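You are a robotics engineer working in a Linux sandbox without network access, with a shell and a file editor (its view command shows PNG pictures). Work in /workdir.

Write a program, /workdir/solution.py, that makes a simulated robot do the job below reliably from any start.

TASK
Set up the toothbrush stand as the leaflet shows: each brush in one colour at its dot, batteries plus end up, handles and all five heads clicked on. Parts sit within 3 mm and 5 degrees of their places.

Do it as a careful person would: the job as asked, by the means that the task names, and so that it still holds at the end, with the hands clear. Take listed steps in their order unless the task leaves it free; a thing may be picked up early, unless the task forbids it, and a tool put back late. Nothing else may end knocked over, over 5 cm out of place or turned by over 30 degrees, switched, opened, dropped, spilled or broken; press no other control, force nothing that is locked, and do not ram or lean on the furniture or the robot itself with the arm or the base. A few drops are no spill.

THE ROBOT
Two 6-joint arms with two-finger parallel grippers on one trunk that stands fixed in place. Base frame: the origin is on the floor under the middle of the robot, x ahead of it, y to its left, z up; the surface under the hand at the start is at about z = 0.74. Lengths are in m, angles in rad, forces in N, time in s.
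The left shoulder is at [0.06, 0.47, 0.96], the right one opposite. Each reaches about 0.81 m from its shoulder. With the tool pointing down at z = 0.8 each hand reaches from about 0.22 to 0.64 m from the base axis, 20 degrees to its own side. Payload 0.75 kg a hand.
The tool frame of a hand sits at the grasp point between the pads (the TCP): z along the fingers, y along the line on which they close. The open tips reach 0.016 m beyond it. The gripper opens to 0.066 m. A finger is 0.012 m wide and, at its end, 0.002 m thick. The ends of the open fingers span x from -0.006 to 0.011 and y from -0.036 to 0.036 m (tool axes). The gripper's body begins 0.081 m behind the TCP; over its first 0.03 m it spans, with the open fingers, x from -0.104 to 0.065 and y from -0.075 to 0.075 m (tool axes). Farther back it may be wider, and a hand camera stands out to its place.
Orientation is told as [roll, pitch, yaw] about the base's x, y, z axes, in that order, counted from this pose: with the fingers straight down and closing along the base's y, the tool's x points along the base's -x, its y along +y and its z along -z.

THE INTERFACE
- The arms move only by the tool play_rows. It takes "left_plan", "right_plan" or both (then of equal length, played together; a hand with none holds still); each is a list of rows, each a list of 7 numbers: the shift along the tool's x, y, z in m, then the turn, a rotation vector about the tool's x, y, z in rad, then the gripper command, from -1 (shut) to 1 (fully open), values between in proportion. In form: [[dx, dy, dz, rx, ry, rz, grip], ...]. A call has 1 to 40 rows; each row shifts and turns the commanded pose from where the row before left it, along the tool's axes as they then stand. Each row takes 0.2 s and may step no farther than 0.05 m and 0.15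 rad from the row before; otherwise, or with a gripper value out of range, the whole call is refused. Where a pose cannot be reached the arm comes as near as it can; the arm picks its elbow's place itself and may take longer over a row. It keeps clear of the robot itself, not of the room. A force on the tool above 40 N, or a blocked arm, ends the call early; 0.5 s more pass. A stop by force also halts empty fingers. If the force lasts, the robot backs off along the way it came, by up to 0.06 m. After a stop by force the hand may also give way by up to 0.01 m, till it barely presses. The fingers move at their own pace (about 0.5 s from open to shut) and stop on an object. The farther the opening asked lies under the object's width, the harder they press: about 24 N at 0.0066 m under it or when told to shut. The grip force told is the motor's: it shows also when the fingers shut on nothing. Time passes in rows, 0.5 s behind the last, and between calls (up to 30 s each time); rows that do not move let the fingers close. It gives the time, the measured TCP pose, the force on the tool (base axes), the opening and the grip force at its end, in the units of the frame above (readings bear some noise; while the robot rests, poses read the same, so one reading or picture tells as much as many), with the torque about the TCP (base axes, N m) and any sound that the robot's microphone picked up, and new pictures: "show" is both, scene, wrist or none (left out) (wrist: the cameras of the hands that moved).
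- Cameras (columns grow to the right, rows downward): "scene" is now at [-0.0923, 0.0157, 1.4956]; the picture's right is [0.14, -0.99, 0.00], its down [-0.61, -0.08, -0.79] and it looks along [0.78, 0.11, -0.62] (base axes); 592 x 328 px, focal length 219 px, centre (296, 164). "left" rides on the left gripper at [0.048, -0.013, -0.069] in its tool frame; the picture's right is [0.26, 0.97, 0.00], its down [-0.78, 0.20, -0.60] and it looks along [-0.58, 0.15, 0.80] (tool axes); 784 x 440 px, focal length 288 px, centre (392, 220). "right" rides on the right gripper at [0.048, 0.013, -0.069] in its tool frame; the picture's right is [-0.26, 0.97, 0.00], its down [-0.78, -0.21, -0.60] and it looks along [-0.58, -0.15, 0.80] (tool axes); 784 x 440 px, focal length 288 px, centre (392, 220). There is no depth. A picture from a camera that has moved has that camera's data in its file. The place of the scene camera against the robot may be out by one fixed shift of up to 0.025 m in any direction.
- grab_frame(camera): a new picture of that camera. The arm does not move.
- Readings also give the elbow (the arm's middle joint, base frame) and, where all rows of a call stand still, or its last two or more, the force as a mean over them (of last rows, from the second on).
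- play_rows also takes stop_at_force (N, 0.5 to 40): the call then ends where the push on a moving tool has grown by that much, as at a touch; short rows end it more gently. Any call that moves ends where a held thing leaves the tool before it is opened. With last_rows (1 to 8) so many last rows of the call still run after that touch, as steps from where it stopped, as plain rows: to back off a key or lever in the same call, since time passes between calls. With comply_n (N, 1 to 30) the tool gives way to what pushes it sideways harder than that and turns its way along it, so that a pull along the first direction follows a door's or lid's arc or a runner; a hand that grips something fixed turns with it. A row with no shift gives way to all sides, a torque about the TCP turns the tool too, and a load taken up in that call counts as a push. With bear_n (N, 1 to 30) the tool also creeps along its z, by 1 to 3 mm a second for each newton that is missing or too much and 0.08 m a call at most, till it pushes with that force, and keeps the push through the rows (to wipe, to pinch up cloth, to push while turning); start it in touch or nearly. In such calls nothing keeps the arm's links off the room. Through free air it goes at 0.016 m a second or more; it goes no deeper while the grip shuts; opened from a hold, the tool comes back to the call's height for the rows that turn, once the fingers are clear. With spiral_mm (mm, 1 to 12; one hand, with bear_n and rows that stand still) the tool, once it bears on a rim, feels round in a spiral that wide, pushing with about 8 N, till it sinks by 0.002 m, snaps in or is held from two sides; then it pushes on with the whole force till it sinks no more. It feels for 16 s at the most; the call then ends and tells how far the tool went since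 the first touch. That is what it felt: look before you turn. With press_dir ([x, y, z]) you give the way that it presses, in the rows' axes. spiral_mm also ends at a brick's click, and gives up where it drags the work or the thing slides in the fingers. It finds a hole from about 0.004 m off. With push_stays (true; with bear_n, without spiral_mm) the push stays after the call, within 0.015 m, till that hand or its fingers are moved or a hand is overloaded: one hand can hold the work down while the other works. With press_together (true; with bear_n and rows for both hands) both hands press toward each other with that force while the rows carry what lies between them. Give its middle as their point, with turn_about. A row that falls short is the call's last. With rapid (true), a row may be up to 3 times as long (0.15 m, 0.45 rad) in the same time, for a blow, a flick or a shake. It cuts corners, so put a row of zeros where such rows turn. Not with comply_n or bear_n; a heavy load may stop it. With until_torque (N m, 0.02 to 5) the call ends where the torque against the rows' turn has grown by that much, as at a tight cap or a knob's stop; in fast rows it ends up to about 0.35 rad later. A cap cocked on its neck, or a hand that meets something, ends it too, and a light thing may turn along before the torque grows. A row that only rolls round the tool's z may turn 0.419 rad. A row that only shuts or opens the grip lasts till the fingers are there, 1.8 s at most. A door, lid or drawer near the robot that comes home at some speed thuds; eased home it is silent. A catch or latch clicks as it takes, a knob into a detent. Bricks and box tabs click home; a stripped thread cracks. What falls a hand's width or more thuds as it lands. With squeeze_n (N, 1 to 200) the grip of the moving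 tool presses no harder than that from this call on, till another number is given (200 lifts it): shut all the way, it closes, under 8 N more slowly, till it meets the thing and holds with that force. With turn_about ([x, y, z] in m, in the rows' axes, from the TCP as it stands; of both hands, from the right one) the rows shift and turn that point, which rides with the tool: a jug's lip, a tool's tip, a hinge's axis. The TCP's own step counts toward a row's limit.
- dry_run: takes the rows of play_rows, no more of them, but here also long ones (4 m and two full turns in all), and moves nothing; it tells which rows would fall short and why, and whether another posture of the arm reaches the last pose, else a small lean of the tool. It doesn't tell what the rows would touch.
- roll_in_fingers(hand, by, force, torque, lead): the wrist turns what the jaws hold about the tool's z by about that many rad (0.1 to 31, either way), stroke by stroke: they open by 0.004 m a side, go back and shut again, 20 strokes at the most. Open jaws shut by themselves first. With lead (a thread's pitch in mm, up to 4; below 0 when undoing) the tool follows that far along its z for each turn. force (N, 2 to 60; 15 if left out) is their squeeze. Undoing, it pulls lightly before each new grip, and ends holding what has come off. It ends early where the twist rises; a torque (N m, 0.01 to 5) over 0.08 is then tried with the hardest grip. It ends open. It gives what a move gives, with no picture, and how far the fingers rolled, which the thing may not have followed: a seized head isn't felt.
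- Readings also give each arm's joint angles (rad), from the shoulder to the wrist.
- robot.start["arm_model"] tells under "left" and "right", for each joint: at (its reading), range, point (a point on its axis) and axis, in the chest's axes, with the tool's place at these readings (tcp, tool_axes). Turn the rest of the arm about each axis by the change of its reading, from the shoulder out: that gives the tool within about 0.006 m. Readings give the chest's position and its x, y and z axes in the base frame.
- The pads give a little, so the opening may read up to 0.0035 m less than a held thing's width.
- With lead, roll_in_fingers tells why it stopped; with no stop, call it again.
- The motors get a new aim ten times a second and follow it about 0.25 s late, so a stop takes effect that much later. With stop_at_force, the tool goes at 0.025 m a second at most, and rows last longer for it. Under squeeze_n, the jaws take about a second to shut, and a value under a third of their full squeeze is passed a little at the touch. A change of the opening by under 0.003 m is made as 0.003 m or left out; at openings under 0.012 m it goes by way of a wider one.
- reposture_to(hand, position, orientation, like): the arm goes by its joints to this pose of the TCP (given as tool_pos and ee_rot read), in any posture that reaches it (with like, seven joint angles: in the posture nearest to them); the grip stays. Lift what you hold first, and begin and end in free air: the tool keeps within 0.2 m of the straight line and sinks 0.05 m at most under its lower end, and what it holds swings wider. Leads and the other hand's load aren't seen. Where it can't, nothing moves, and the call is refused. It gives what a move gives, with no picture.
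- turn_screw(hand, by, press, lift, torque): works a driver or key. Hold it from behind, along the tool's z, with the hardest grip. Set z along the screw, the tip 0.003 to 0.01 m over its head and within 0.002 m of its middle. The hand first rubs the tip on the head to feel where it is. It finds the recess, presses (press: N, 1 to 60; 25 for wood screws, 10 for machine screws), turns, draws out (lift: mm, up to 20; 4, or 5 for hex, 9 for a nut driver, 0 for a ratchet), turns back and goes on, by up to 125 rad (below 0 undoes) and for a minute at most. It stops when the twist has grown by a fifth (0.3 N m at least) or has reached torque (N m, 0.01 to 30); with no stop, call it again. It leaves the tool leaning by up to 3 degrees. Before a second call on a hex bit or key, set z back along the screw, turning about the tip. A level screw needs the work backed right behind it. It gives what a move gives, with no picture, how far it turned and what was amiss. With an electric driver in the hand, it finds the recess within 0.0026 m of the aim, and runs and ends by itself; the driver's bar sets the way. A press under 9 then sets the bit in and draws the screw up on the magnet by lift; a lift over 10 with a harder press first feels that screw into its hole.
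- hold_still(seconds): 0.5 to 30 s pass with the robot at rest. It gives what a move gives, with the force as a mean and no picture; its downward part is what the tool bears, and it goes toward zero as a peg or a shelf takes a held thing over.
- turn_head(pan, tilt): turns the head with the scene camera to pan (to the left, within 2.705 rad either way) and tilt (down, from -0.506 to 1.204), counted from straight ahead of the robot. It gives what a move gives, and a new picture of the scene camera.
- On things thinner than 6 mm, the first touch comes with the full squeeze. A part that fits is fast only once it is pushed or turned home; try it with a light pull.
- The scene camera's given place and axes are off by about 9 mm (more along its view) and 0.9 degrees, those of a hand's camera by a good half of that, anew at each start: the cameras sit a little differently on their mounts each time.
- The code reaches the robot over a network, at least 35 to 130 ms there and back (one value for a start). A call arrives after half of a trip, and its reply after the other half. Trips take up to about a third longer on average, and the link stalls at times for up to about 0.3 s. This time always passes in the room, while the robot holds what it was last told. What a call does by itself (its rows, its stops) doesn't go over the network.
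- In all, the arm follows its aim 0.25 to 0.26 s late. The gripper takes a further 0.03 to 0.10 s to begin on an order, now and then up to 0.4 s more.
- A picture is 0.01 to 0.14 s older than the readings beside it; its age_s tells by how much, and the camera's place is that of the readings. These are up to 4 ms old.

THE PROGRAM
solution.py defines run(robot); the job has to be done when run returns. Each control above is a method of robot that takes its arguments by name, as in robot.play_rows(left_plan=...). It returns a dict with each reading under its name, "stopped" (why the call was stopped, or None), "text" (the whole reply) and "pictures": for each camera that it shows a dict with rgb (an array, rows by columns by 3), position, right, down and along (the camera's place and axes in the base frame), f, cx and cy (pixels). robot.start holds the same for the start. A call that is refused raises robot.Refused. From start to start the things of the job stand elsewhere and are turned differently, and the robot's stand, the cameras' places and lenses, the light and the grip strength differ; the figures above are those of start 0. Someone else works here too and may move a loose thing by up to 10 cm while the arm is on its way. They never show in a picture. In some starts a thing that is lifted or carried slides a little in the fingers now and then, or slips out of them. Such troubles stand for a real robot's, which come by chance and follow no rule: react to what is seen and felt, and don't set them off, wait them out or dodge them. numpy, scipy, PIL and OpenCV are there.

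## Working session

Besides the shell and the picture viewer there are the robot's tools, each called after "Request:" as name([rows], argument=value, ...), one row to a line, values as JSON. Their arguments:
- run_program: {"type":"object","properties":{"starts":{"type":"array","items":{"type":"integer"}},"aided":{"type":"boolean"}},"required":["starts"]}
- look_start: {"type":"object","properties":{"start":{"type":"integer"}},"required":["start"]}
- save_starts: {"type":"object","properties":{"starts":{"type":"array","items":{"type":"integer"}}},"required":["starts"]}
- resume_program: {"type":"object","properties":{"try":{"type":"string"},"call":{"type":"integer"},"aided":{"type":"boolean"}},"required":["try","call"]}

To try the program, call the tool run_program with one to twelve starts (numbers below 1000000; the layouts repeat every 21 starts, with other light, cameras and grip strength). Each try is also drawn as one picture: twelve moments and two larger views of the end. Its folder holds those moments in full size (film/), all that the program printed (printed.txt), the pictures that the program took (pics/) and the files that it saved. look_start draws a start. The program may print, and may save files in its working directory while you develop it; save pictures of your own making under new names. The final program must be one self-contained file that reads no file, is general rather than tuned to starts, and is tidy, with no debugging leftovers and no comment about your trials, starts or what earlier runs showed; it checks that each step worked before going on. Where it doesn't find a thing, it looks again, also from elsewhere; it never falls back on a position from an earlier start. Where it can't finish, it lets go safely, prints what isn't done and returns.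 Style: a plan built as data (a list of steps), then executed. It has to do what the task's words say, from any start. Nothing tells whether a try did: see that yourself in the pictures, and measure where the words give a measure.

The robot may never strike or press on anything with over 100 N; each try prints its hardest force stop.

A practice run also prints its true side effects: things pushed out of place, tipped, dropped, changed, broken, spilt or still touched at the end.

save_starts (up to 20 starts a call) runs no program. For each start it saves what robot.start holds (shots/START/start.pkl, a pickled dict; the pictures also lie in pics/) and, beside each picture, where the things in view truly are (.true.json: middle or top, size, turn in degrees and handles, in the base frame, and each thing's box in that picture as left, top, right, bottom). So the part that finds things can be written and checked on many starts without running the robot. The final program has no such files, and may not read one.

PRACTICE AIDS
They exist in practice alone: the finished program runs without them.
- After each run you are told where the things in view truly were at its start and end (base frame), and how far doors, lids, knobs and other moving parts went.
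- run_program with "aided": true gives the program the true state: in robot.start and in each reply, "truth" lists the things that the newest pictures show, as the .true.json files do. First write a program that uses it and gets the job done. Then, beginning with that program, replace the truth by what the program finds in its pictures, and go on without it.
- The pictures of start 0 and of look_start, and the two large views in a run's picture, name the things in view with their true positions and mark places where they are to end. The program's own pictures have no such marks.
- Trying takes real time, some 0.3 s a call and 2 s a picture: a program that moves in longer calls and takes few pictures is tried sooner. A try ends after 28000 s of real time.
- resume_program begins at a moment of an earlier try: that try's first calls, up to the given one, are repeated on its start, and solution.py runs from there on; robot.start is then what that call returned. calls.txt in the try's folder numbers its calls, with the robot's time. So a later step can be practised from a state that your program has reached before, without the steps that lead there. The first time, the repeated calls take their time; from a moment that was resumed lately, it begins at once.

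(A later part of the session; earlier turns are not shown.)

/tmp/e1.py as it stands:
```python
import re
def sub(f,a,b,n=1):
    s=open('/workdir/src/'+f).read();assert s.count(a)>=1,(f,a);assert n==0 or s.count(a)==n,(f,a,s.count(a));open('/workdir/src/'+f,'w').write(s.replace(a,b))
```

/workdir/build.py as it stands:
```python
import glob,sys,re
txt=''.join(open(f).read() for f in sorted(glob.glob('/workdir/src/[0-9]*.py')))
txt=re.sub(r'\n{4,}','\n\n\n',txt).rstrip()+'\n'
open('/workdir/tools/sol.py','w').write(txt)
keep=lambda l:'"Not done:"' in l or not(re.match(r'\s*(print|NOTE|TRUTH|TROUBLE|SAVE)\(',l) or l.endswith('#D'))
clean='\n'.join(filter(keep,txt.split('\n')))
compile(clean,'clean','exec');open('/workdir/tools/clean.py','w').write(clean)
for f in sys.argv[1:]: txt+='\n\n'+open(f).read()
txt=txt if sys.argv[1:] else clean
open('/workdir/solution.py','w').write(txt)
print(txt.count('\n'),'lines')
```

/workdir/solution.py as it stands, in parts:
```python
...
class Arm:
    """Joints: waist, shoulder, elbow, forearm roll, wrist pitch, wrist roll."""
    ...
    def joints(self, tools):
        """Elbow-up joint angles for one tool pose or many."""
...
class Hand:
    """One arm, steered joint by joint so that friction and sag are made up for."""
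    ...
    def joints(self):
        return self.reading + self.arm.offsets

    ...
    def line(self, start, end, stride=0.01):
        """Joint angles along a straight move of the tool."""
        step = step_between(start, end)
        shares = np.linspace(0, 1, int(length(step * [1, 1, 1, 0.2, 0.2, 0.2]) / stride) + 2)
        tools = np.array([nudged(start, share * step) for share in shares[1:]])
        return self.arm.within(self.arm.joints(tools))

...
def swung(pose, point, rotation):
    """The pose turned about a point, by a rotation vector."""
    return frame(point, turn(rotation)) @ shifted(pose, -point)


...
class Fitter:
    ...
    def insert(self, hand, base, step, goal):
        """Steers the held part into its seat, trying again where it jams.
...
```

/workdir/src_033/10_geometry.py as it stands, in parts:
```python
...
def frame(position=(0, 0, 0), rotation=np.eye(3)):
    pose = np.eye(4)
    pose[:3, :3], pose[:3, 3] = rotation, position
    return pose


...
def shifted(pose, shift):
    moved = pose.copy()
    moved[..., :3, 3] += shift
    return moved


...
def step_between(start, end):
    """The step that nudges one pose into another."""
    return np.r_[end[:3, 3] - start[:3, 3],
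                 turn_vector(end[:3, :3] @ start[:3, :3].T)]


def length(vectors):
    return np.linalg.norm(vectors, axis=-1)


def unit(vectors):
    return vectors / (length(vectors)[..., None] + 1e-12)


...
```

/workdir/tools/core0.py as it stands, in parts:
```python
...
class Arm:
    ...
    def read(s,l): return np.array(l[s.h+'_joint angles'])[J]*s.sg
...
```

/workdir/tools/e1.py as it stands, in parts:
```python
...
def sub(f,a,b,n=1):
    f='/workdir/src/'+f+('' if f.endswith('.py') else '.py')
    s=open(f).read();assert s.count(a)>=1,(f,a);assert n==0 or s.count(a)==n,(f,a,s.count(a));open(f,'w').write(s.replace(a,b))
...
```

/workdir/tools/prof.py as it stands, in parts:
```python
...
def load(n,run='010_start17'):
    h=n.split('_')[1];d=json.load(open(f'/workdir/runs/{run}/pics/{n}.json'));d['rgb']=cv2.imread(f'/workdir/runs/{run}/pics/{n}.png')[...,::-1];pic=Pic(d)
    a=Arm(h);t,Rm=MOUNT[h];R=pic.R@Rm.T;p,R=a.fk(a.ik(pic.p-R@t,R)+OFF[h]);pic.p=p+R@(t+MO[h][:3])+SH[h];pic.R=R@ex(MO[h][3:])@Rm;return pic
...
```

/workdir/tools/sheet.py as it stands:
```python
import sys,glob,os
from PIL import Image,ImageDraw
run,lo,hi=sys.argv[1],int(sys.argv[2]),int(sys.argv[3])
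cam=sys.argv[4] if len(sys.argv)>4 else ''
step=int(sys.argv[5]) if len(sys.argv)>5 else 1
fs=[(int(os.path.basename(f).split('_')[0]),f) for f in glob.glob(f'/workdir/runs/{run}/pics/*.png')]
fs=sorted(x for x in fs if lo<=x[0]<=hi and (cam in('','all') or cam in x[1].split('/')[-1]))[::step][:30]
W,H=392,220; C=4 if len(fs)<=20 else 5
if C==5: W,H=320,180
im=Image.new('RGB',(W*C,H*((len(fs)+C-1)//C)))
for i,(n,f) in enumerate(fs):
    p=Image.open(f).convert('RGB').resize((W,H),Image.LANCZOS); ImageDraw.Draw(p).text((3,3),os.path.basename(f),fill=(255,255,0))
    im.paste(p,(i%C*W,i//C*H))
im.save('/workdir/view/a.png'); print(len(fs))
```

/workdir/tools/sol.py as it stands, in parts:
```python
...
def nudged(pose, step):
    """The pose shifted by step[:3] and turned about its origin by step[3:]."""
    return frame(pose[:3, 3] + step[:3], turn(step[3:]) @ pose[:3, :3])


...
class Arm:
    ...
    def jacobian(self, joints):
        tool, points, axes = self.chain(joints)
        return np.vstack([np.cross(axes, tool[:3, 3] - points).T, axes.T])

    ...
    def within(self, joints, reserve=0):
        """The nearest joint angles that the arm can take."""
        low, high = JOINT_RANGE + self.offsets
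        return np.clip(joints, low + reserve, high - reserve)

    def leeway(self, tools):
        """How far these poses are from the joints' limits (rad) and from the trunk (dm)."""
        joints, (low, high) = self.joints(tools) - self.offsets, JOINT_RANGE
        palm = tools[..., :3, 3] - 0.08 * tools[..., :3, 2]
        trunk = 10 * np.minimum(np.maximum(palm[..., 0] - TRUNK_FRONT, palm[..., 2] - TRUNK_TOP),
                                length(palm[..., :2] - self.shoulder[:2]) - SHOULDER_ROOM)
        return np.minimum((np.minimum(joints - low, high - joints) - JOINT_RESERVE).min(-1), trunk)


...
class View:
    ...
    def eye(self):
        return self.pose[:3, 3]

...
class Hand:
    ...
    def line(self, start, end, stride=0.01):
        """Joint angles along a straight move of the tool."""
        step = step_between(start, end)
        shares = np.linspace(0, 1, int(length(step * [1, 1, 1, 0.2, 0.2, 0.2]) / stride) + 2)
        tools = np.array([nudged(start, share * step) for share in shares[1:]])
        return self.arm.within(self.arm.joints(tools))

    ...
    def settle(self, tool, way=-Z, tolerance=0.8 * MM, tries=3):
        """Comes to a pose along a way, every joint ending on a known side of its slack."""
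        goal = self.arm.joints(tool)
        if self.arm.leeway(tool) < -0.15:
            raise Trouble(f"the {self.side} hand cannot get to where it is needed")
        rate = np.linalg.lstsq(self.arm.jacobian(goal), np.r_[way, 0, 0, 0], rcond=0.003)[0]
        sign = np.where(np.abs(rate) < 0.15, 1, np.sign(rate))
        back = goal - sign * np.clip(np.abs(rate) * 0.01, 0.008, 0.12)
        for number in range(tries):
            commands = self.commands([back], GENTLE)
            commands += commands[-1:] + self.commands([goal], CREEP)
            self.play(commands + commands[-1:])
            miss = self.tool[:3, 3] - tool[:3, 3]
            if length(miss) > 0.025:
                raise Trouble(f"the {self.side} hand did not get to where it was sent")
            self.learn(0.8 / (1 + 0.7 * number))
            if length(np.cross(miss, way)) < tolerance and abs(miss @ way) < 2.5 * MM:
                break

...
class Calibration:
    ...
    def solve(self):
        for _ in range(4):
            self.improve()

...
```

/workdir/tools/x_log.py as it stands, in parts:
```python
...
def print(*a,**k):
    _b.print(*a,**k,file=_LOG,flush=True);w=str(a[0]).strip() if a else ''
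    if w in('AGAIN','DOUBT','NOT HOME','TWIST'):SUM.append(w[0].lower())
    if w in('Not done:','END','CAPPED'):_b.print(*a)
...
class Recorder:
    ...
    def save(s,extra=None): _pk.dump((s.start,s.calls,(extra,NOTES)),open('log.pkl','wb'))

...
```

View /workdir/view/a.png

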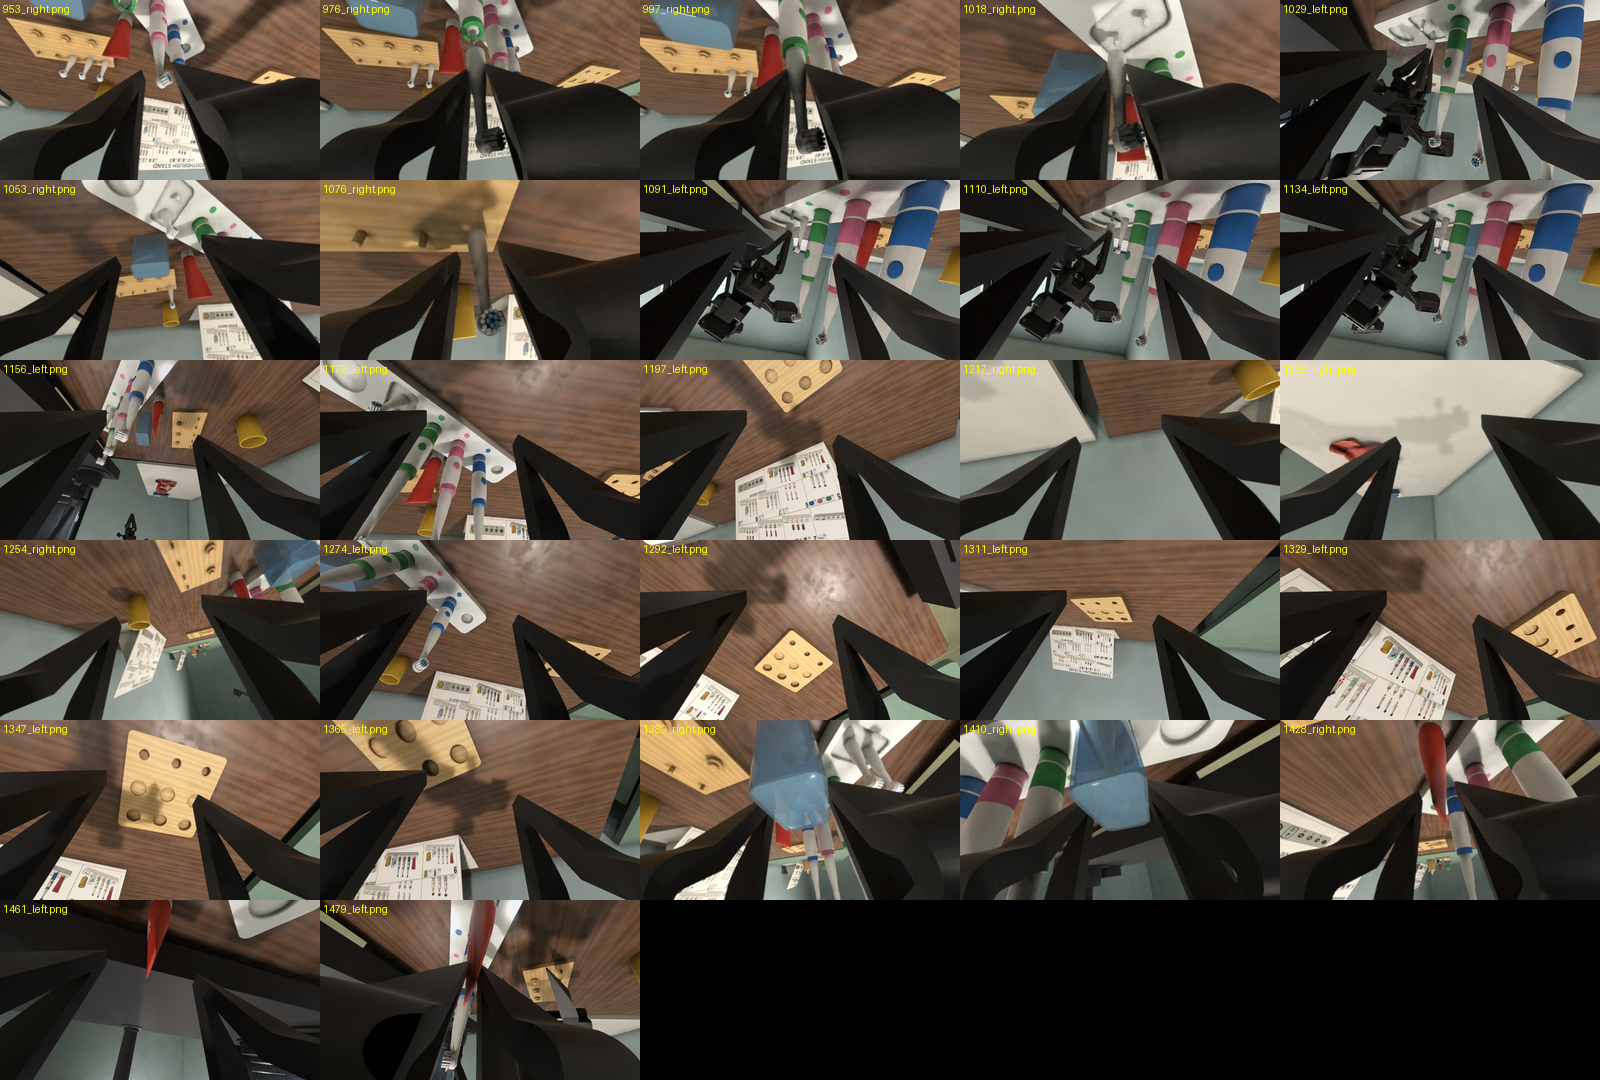

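```bash
cd /workdir && cat src/60_world.py
```

```text
# ------------------------------------------------------------ the workplace

CRUISE = 0.135
# Mean and spread of the changes to the joints with which a way round things is sought.
DETOUR = ([0, -0.15, 0, 0, 0, 0], [0.12, 0.1, 0.12, 0, 0.12, 0])


def kit():
    parts = []
    for colour in COLOURS:
        parts += [Thing(f"{colour} case", "case", case_shape(colour), colour),
                  Thing(f"{colour} handle", "handle", handle_shape(colour), colour),
                  Thing(f"{colour} ring", "ring", ring_shape(colour), colour)]
    parts += [Thing("tube", "tube", TUBE, "red"), Thing("cup", "cup", CUP, "yellow"),
              Thing("hood", "hood", HOOD, "clear")]
    parts += [Thing("battery", "battery", BATTERY, "red") for _ in range(3)]
    return parts + [Thing("head", "head", HEAD, "grey") for _ in range(5)]


class Workplace:
    """What stands where, and how the hands get about in it."""

    def __init__(self, robot):
        self.robot = robot
        self.hands = [Hand(robot, "left"), Hand(robot, "right")]
        self.stand = Thing("stand", "stand", STAND, "white")
        self.leaflet = Thing("leaflet", "leaflet", LEAFLET, "white")
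        self.handle_board = Thing("handle board", "board", HANDLE_BOARD, "wood")
        self.peg_board = Thing("peg board", "board", PEG_BOARD, "wood")
        self.fixtures = [self.stand, self.leaflet, self.handle_board, self.peg_board]
        self.parts = kit()
        for part in self.parts:
            part.carrier = {"handle": self.handle_board, "ring": self.peg_board,
                            "head": self.peg_board}.get(part.kind)
        for head, peg in zip(self.parts[-len(HEAD_PEGS):], HEAD_PEGS):
            head.seat = peg

    def riders(self, carrier):
        return [part for part in self.parts if part.carrier is carrier and part.seat is not None]

    def put(self, thing, pose):
        """Puts a thing on the map, with all that rides on it."""
        thing.pose = pose
        for rider in self.riders(thing):
            rider.pose = None if pose is None else pose @ rider.seat

    def seat(self, part, pose):
        """Notes that a part is on the stand."""
        part.pose, part.carrier, part.seat = pose, self.stand, invert(self.stand.pose) @ pose

    def things(self, *without):
        """Everything whose place is known and that no hand holds."""
        without = [*without, *(hand.load for hand in self.hands)]
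        return [thing for thing in self.fixtures + self.parts
                if thing.pose is not None and thing not in without]

    @staticmethod
    def clearance(tools, balls, things, table=True):
        """For each tool pose, the least gap (up to 3 cm) from balls in its frame."""
        centres = tools[:, :3, :3] @ balls[:, :3].T + tools[:, :3, 3:]
        centres, radii = centres.swapaxes(0, 1).reshape(3, -1), np.tile(balls[:, 3], len(tools))
        gaps = centres[2] - (TABLE if table else 0)
        for thing in things:
            skin, near = carry(thing.pose, thing.shape.skin).T, slice(None)
            for axis in (2, 1, 0):
                low, high = skin[axis].min(), skin[axis].max()
                close = np.abs(centres[axis, near] - (low + high) / 2) - radii[near]
                close = np.flatnonzero(close < (high - low) / 2 + 0.03)
                near = close if axis == 2 else near[close]
            if len(near):
                gaps[near] = np.minimum(gaps[near], thing.distance(centres[:, near].T))
        return np.minimum((gaps - radii).reshape(len(tools), len(balls)).min(1), 0.03)

    @staticmethod
    def bulk(hand):
        """Balls for a hand's gripper and for what it holds."""
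        balls = gripper_balls(hand.opening)
        if hand.load:
            skin = carry(hand.hold, hand.load.shape.skin[::5])
            balls = np.vstack([balls, np.c_[skin, np.zeros(len(skin))]])
        return balls

    @staticmethod
    def ascent(hand, tool, rise):
        """Joint angles straight up from a tool pose, as far as the arm reaches."""
        tools = np.array([shifted(tool, Z * z) for z in np.linspace(0, max(rise, 0), 12)])
        leeway = hand.arm.leeway(tools)
        reached = np.logical_and.accumulate(leeway >= min(leeway[0], -0.05))
        return hand.arm.within(hand.arm.joints(tools[reached]))

    def route(self, hand, tool, detours=150):
        """Joint paths up, across and down to a pose: the plainest that keep clear of things.

        Gives by how much they keep the gap that is wanted, and the paths.
        """
        ends, balls, things = np.array([hand.goal, tool]), self.bulk(hand), self.things()
        tight = self.clearance(ends, balls, things) - MM
        lowest = [(carry(end, balls[:, :3])[:, 2] - balls[:, 3]).min() for end in ends]
        short = length(ends[0, :3, 3] - ends[1, :3, 3]) < 0.03
        heights = np.arange(TABLE + (0 if short else CRUISE), TABLE + 0.34, 0.02)
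        chance, best = np.random.default_rng(0), (-np.inf, None)
        for number, height in enumerate([*heights, *chance.choice(heights, detours)]):
            up, down = (self.ascent(hand, end, height - low) for end, low in zip(ends, lowest))
            corners = [up[-1], down[-1]]
            if number >= len(heights):
                corners[1:1] = hand.arm.within(corners + chance.normal(*DETOUR, (2, 6)), 0.04)
            across = np.vstack([np.linspace(a, b, int(np.abs(b - a).max() / 0.04) + 2)
                                for a, b in zip(corners, corners[1:])])
            tools = np.array([hand.arm.tool(joints) for joints in across])
            away = length(tools[:, None, :3, 3] - ends[:, :3, 3])
            margin = np.min(self.clearance(tools, balls, things)
                            - np.minimum((tight + 0.3 * away).min(1), 0.022))
            if margin > best[0]:
                best = margin, (up, across, down[::-1])
            if margin > 0:
                break
        print(" DETOUR", number, round(best[0] / MM, 1)) if number >= len(heights) else None
        return best

    def partner(self, hand):
        return self.hands[1 - self.hands.index(hand)]

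    def elbow_room(self, hand, path):
        """The least gap to the other arm along a joint path."""
        theirs = self.partner(hand).limbs(self.partner(hand).joints)
        return min((cdist(ours[:, :3], theirs[:, :3]) - ours[:, 3:] - theirs[:, 3]).min()
                   for ours in map(hand.limbs, path))

    @staticmethod
    def follow(hand, margin, paths):
        paces = (GENTLE, FAST if margin > 0 else GENTLE, GENTLE)
        hand.play([command for path, pace in zip(paths, paces)
                   for command in hand.commands(path, pace)])

    def travel(self, hand, tool):
        """Moves a hand through free air, with the other one out of the way."""
        self.park(self.partner(hand))
        if hand.astray:
            self.park(hand)
        margin, paths = self.route(hand, tool)
        if margin < -0.014:
            raise Trouble(f"the {hand.side} hand has no free way")
        self.follow(hand, margin, paths)

    def park(self, hand, directly=False):
        if not hand.parked:
            rest = tool_pose((0.33, 0.55 * hand.arm.sign, 1.04), 0.3 * hand.arm.sign, 0)
            for _ in range(0 if directly else 3):
                with contextlib.suppress(OutOfReach):
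                    self.follow(hand, *self.route(hand, rest))
                    break
            hand.reposture(hand.arm.joints(rest))
            hand.parked = True

    def viewpoints(self, hand, point, distances, floor=TABLE + 0.16, swings=range(-90, 91, 15),
                   tilts=range(-12, 37, 12)):
        """Free tool poses from which the camera sees a point below the fingertips."""
        bearing = np.arctan2(*(point - hand.arm.shoulder)[1::-1])
        sight = turn(Y * -15 * DEG) @ Z
        tools = np.array([tool_pose(point, bearing + swing * DEG, tilt * DEG)
                          @ frame(-hand.mount[:3, 3] - distance * sight)
                          for distance in distances for swing in swings for tilt in tilts])
        tools = tools[(hand.arm.leeway(tools) > 0.05) & (tools[:, 2, 3] > floor)]
        return tools[self.clearance(tools, gripper_balls(FULL_OPEN), self.things()) > 0.029]

    def look_from(self, hand, tool):
        with contextlib.suppress(OutOfReach):
            self.travel(hand, tool)
        hand.jaw = hand.jaw if hand.load else FULL_OPEN
        hand.play([hand.command] * 2)
        return hand.look()
```

```bash
cd /workdir && ls runs/033_start135/pics | grep png | awk -F_ '($1>=1120 && $1<=1185)||($1>=1380&&$1<=1405)' | sort -n | tr '\n' ' '; python tools/sheet.py 033_start135 1128 1182 all 1; sed -n '/def finds/,/^    def [a-z_]*(/p;/def search/,/^$/p' src/65_eyes.py
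```

```text
1120_left.png 1133_right.png 1134_left.png 1137_right.png 1142_right.png 1145_right.png 1150_left.png 1153_left.png 1156_left.png 1161_right.png 1164_right.png 1167_right.png 1173_left.png 1176_left.png 1179_left.png 1182_left.png 1185_left.png 1381_right.png 1385_right.png 1389_right.png 1392_right.png 1393_right.png 1396_right.png 1401_right.png 15
    def finds(self, thing, where):
        """Looks for a thing that is not where it was: nearby first, then everywhere."""
        thing.carrier = thing.seat = None
        self.place.put(thing, None)
        return self.survey([], [thing], where) or self.survey([], [thing])

    def search(self, thing, where):
    def search(self, thing, where):
        if thing is self.place.stand:
            self.refind_stand()
        elif not self.finds(thing, where):
            raise DeadEnd(f"the {thing.name} was not found")
```

View /workdir/view/a.png

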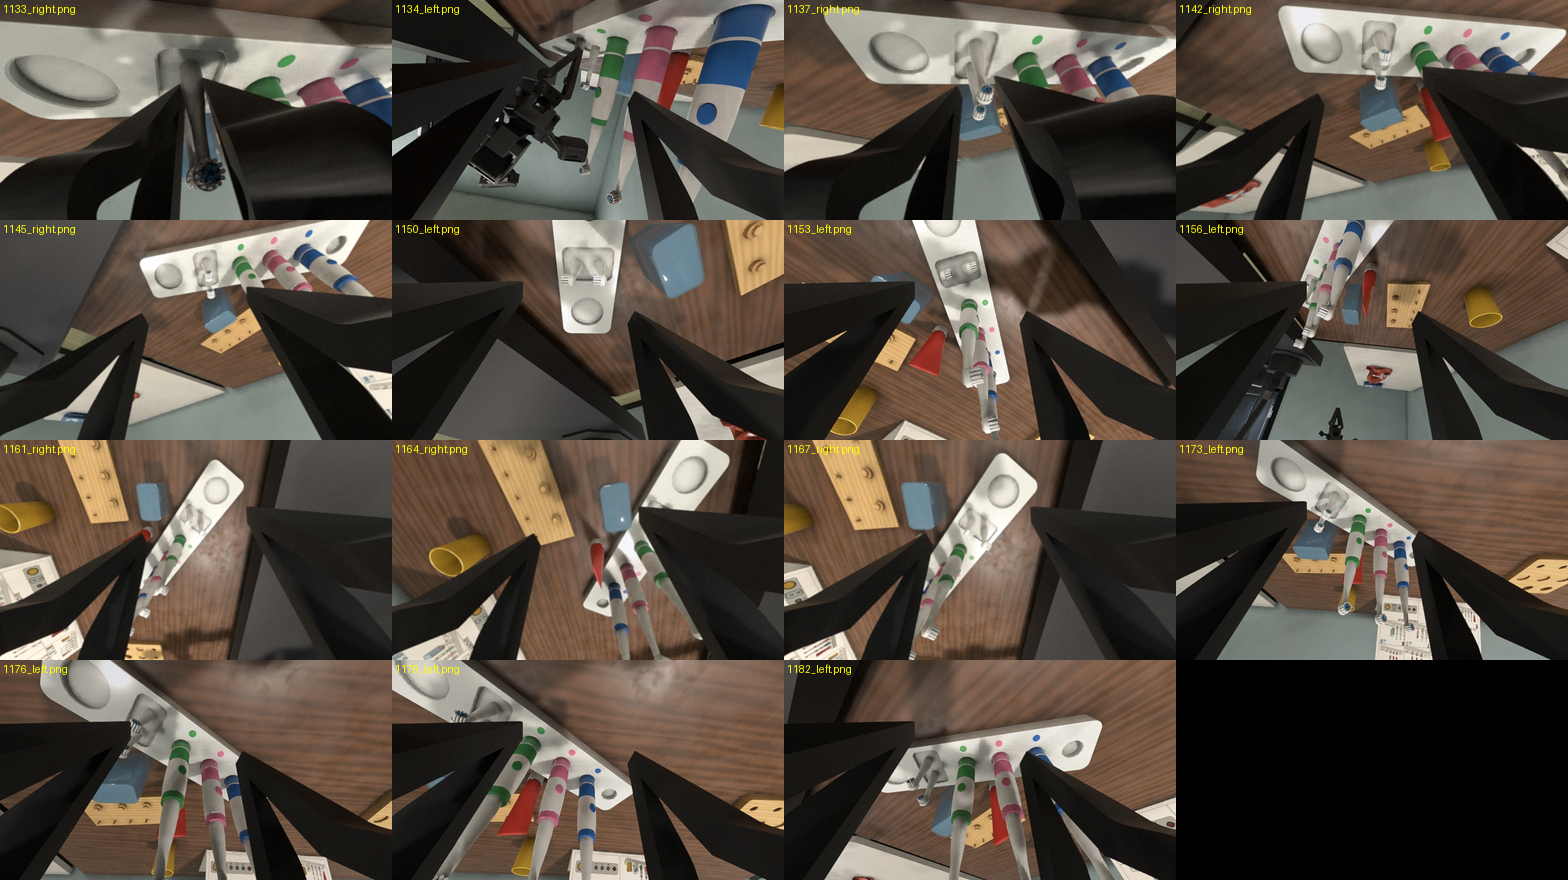

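```bash
cd /workdir && python - <<'EOF'
from PIL import Image,ImageDraw
import glob
L=[(1150,(300,20,480,180)),(1153,(270,20,450,180)),(1182,(200,150,380,310)),(1137,(310,80,490,240)),(1389,(480,40,780,300)),(1393,(300,0,700,350))]
im=Image.new('RGB',(1620,960))
for i,(n,b) in enumerate(L):
    f=glob.glob(f'runs/033_start135/pics/{n}_*.png')[0]
    p=Image.open(f).convert('RGB').crop(b).resize((540,480),Image.BICUBIC);ImageDraw.Draw(p).text((3,3),str(n),fill=(255,0,0));im.paste(p,(i%3*540,i//3*480))
im.save('view/a.png')
EOF
```

```text
(no output)
```

View /workdir/view/a.png

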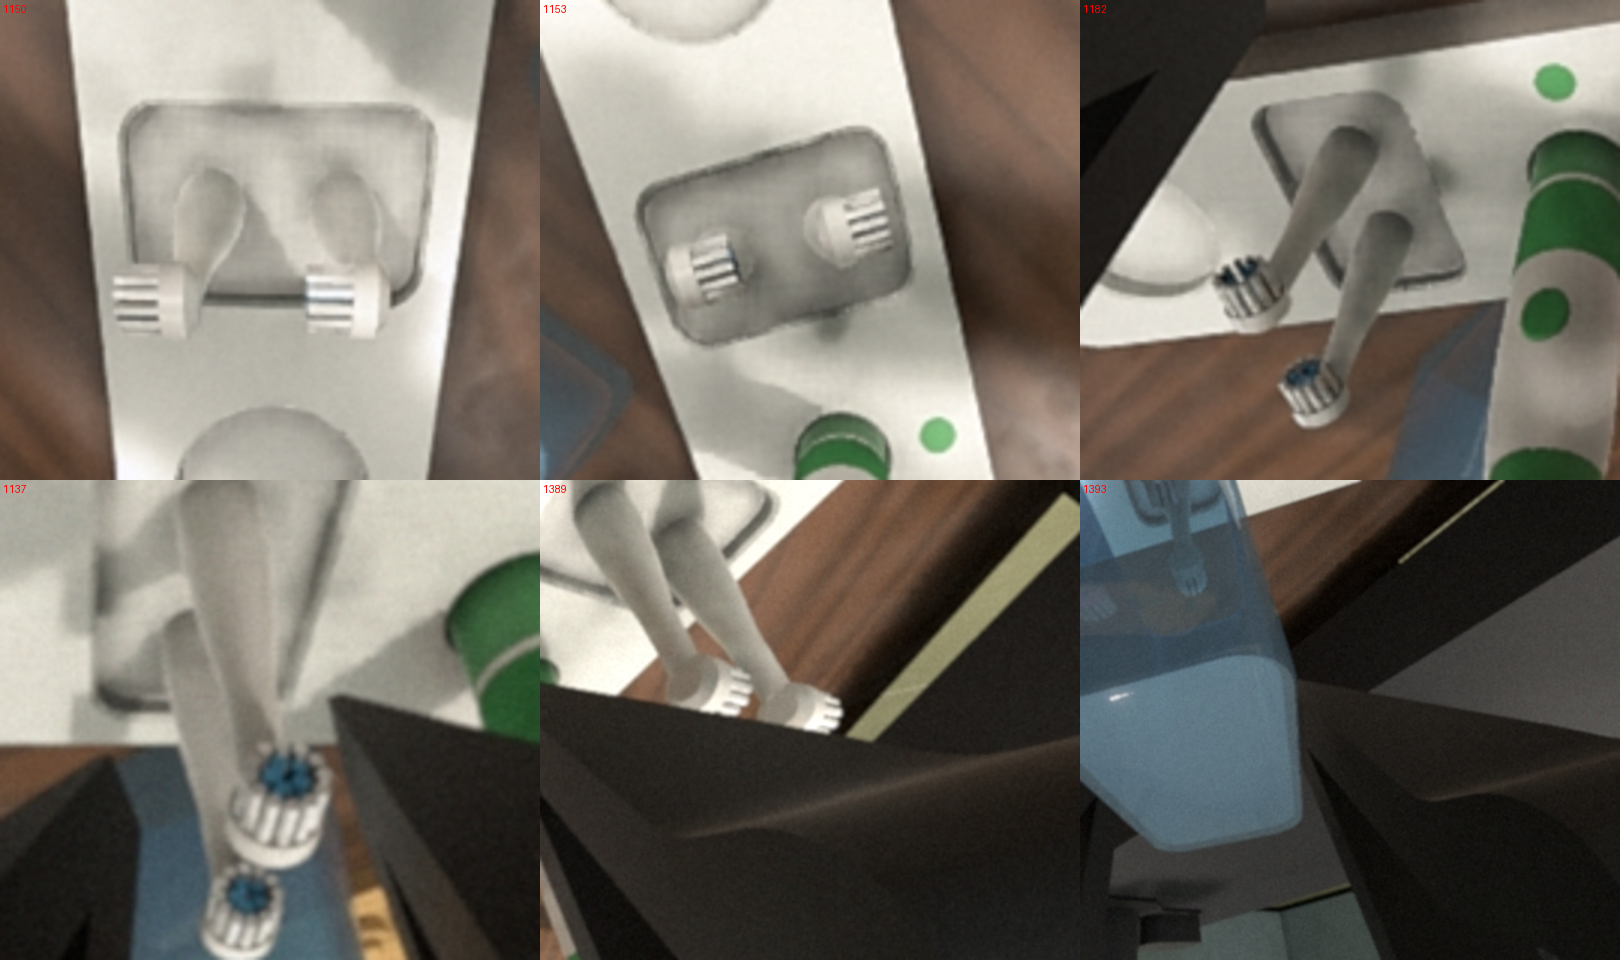

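```bash
cd /workdir; ls -l --time-style=full-iso runs/033_start13[04]/film.png runs/033_start141/film.png runs/033_start130/solution.py | awk '{print $7,$9}'; sed -n '/^def step_between/,/^def [a-z]*(/p;/^def nudged/,/^$/p' src/10_geometry.py; cat > tools/t50.py <<'EOF'
import sys,json,numpy as np
sys.path.insert(0,'/workdir/tools'); import sol as S
M=np.array([[-0.26,0.97,0],[-0.78,-0.21,-0.60],[-0.58,-0.15,0.80]]).T
u,_,v=np.linalg.svd(M);M=u@v
def tool(n):
    d=json.load(open(f'/workdir/runs/033_start134/pics/{n}_right.json'))
    C=np.array([d['right'],d['down'],d['along']]).T;u,_,v=np.linalg.svd(C@M.T);R=u@v
    return S.frame(np.array(d['position'])-R@[0.048,0.013,-0.069],R)
arm=S.Arm('right')
for n in (702,735,741,745,752): print(n,arm.joints(tool(n)).round(2))
class H: pass
h=H();h.arm=arm
for tilt in (0,2,3,4,6):
    T=tool(745); T=S.swung(T,T[:3,3],S.unit(np.cross(S.Z,T[:3,3]-arm.shoulder))*tilt*S.DEG)
    end=S.shifted(T,S.Z*0.026)
    path=S.Hand.line(h,T,end)
    E=arm.tool(path[-1]); st=S.step_between(end,E)
    print(tilt,path[:,2].round(2),'end error mm',(st[:3]*1e3).round(1),'deg',round(np.degrees(S.length(st[3:])),1))
EOF
python tools/t50.py
```

```text
00:00:00.000000000 runs/033_start130/film.png
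18:24:41.009212925 runs/033_start130/solution.py
00:00:00.000000000 runs/033_start134/film.png
00:00:00.000000000 runs/033_start141/film.png
def nudged(pose, step):
    """The pose shifted by step[:3] and turned about its origin by step[3:]."""
    return frame(pose[:3, 3] + step[:3], turn(step[3:]) @ pose[:3, :3])

def step_between(start, end):
    """The step that nudges one pose into another."""
    return np.r_[end[:3, 3] - start[:3, 3],
                 turn_vector(end[:3, :3] @ start[:3, :3].T)]


def length(vectors):
702 [ 0.99  0.92  0.61 -0.06  1.21  0.01]
735 [ 0.99  0.96  0.55 -0.05  1.25 -0.  ]
741 [ 0.99  0.96  0.61 -0.04  1.19 -0.01]
745 [ 0.99  0.97  0.61 -0.05  1.19 -0.  ]
752 [ 0.98  1.1   0.32 -0.04  1.45 -0.01]
0 [0.58 0.54 0.5 ] end error mm [ 0. -0. -0.] deg 0.0
2 [0.42 0.37 0.37] end error mm [-13.3 -20.2 -57.5] deg 9.5
3 [0.37 0.37 0.37] end error mm [-15.9 -24.1 -60.4] deg 10.0
4 [0.37 0.37 0.37] end error mm [-17.8 -27.  -60.7] deg 10.0
6 [0.37 0.37 0.37] end error mm [-21.6 -32.9 -61.2] deg 10.0
```

```bash
cd /workdir && grep -n "arm.joints(\|within(" src/*.py | grep -v "^src/30"; cat > /tmp/ed.py <<'EOF'
exec(open('/workdir/tools/e1.py').read())
sub('30_arm','''    def leeway(self, tools):''','''    def nearest(self, tool):
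        """Joint angles for a pose; past a joint's limit they keep its place, not its lean."""
        exact = self.joints(tool)
        joints, weights = self.within(exact), np.repeat([1, 0.02], 3)
        free = joints == exact
        for _ in range(0 if free.all() else 8):
            slopes = self.jacobian(joints) * free * weights[:, None]
            miss = step_between(self.tool(joints), tool) * weights
            change = np.linalg.solve(slopes.T @ slopes + 1e-5 * np.eye(6), slopes.T @ miss)
            moved = joints + np.clip(change, -0.1, 0.1)
            joints = self.within(moved)
            free &= joints == moved
        return joints

    def leeway(self, tools):''')
sub('50_hand','''        tools = np.array([nudged(start, share * step) for share in shares[1:]])
        return self.arm.within(self.arm.joints(tools))''','''        return np.array([self.arm.nearest(nudged(start, share * step)) for share in shares[1:]])''')
sub('50_hand','''        goal = self.arm.joints(tool)
        if self.arm.leeway(tool) < -0.15:''','''        goal = self.arm.nearest(tool)
        if self.arm.leeway(tool) < -0.15:''')
EOF
cat tools/e1.py; python /tmp/ed.py && python build.py tools/x_log.py && python tools/t50.py
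```

```text
src/50_hand.py:123:        return self.arm.within(self.arm.joints(tools))
src/50_hand.py:137:        goal = self.arm.joints(tool)
src/50_hand.py:318:        slopes = [np.c_[self.slopes(hand, hand.arm.joints(tool), point), np.eye(6)[:, [0, 1, 5]]]
src/60_world.py:90:        return hand.arm.within(hand.arm.joints(tools[reached]))
src/60_world.py:107:                corners[1:1] = hand.arm.within(corners + chance.normal(*DETOUR, (2, 6)), 0.04)
src/60_world.py:153:            hand.reposture(hand.arm.joints(rest))
src/65_eyes.py:104:                nearest = np.abs(hand.arm.joints(np.array(tools)) - hand.joints).max(1).argmin()
src/80_work.py:549:            hand.haul([hand.arm.joints(shifted(pose @ grasp, offset)) for pose in poses[1:]])
import re
def sub(f,a,b,n=1):
    f='/workdir/src/'+f+('' if f.endswith('.py') else '.py')
    s=open(f).read();assert s.count(a)>=1,(f,a);assert n==0 or s.count(a)==n,(f,a,s.count(a));open(f,'w').write(s.replace(a,b))
def between(f,a,b,new):
    f='/workdir/src/'+f+'.py';s=open(f).read();i=s.index(a);j=s.index(b,i) if b else len(s);open(f,'w').write(s[:i]+new+s[j:])
2870 lines
702 [ 0.99  0.92  0.61 -0.06  1.21  0.01]
735 [ 0.99  0.96  0.55 -0.05  1.25 -0.  ]
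741 [ 0.99  0.96  0.61 -0.04  1.19 -0.01]
745 [ 0.99  0.97  0.61 -0.05  1.19 -0.  ]
752 [ 0.98  1.1   0.32 -0.04  1.45 -0.01]
0 [0.58 0.54 0.5 ] end error mm [ 0. -0. -0.] deg 0.0
2 [0.42 0.37 0.37] end error mm [-0. -0. -0.] deg 0.7
3 [0.37 0.37 0.37] end error mm [-0. -0. -0.] deg 1.6
4 [0.37 0.37 0.37] end error mm [-0.  -0.1 -0. ] deg 2.6
6 [0.37 0.37 0.37] end error mm [-0.1 -0.1 -0. ] deg 4.6
```

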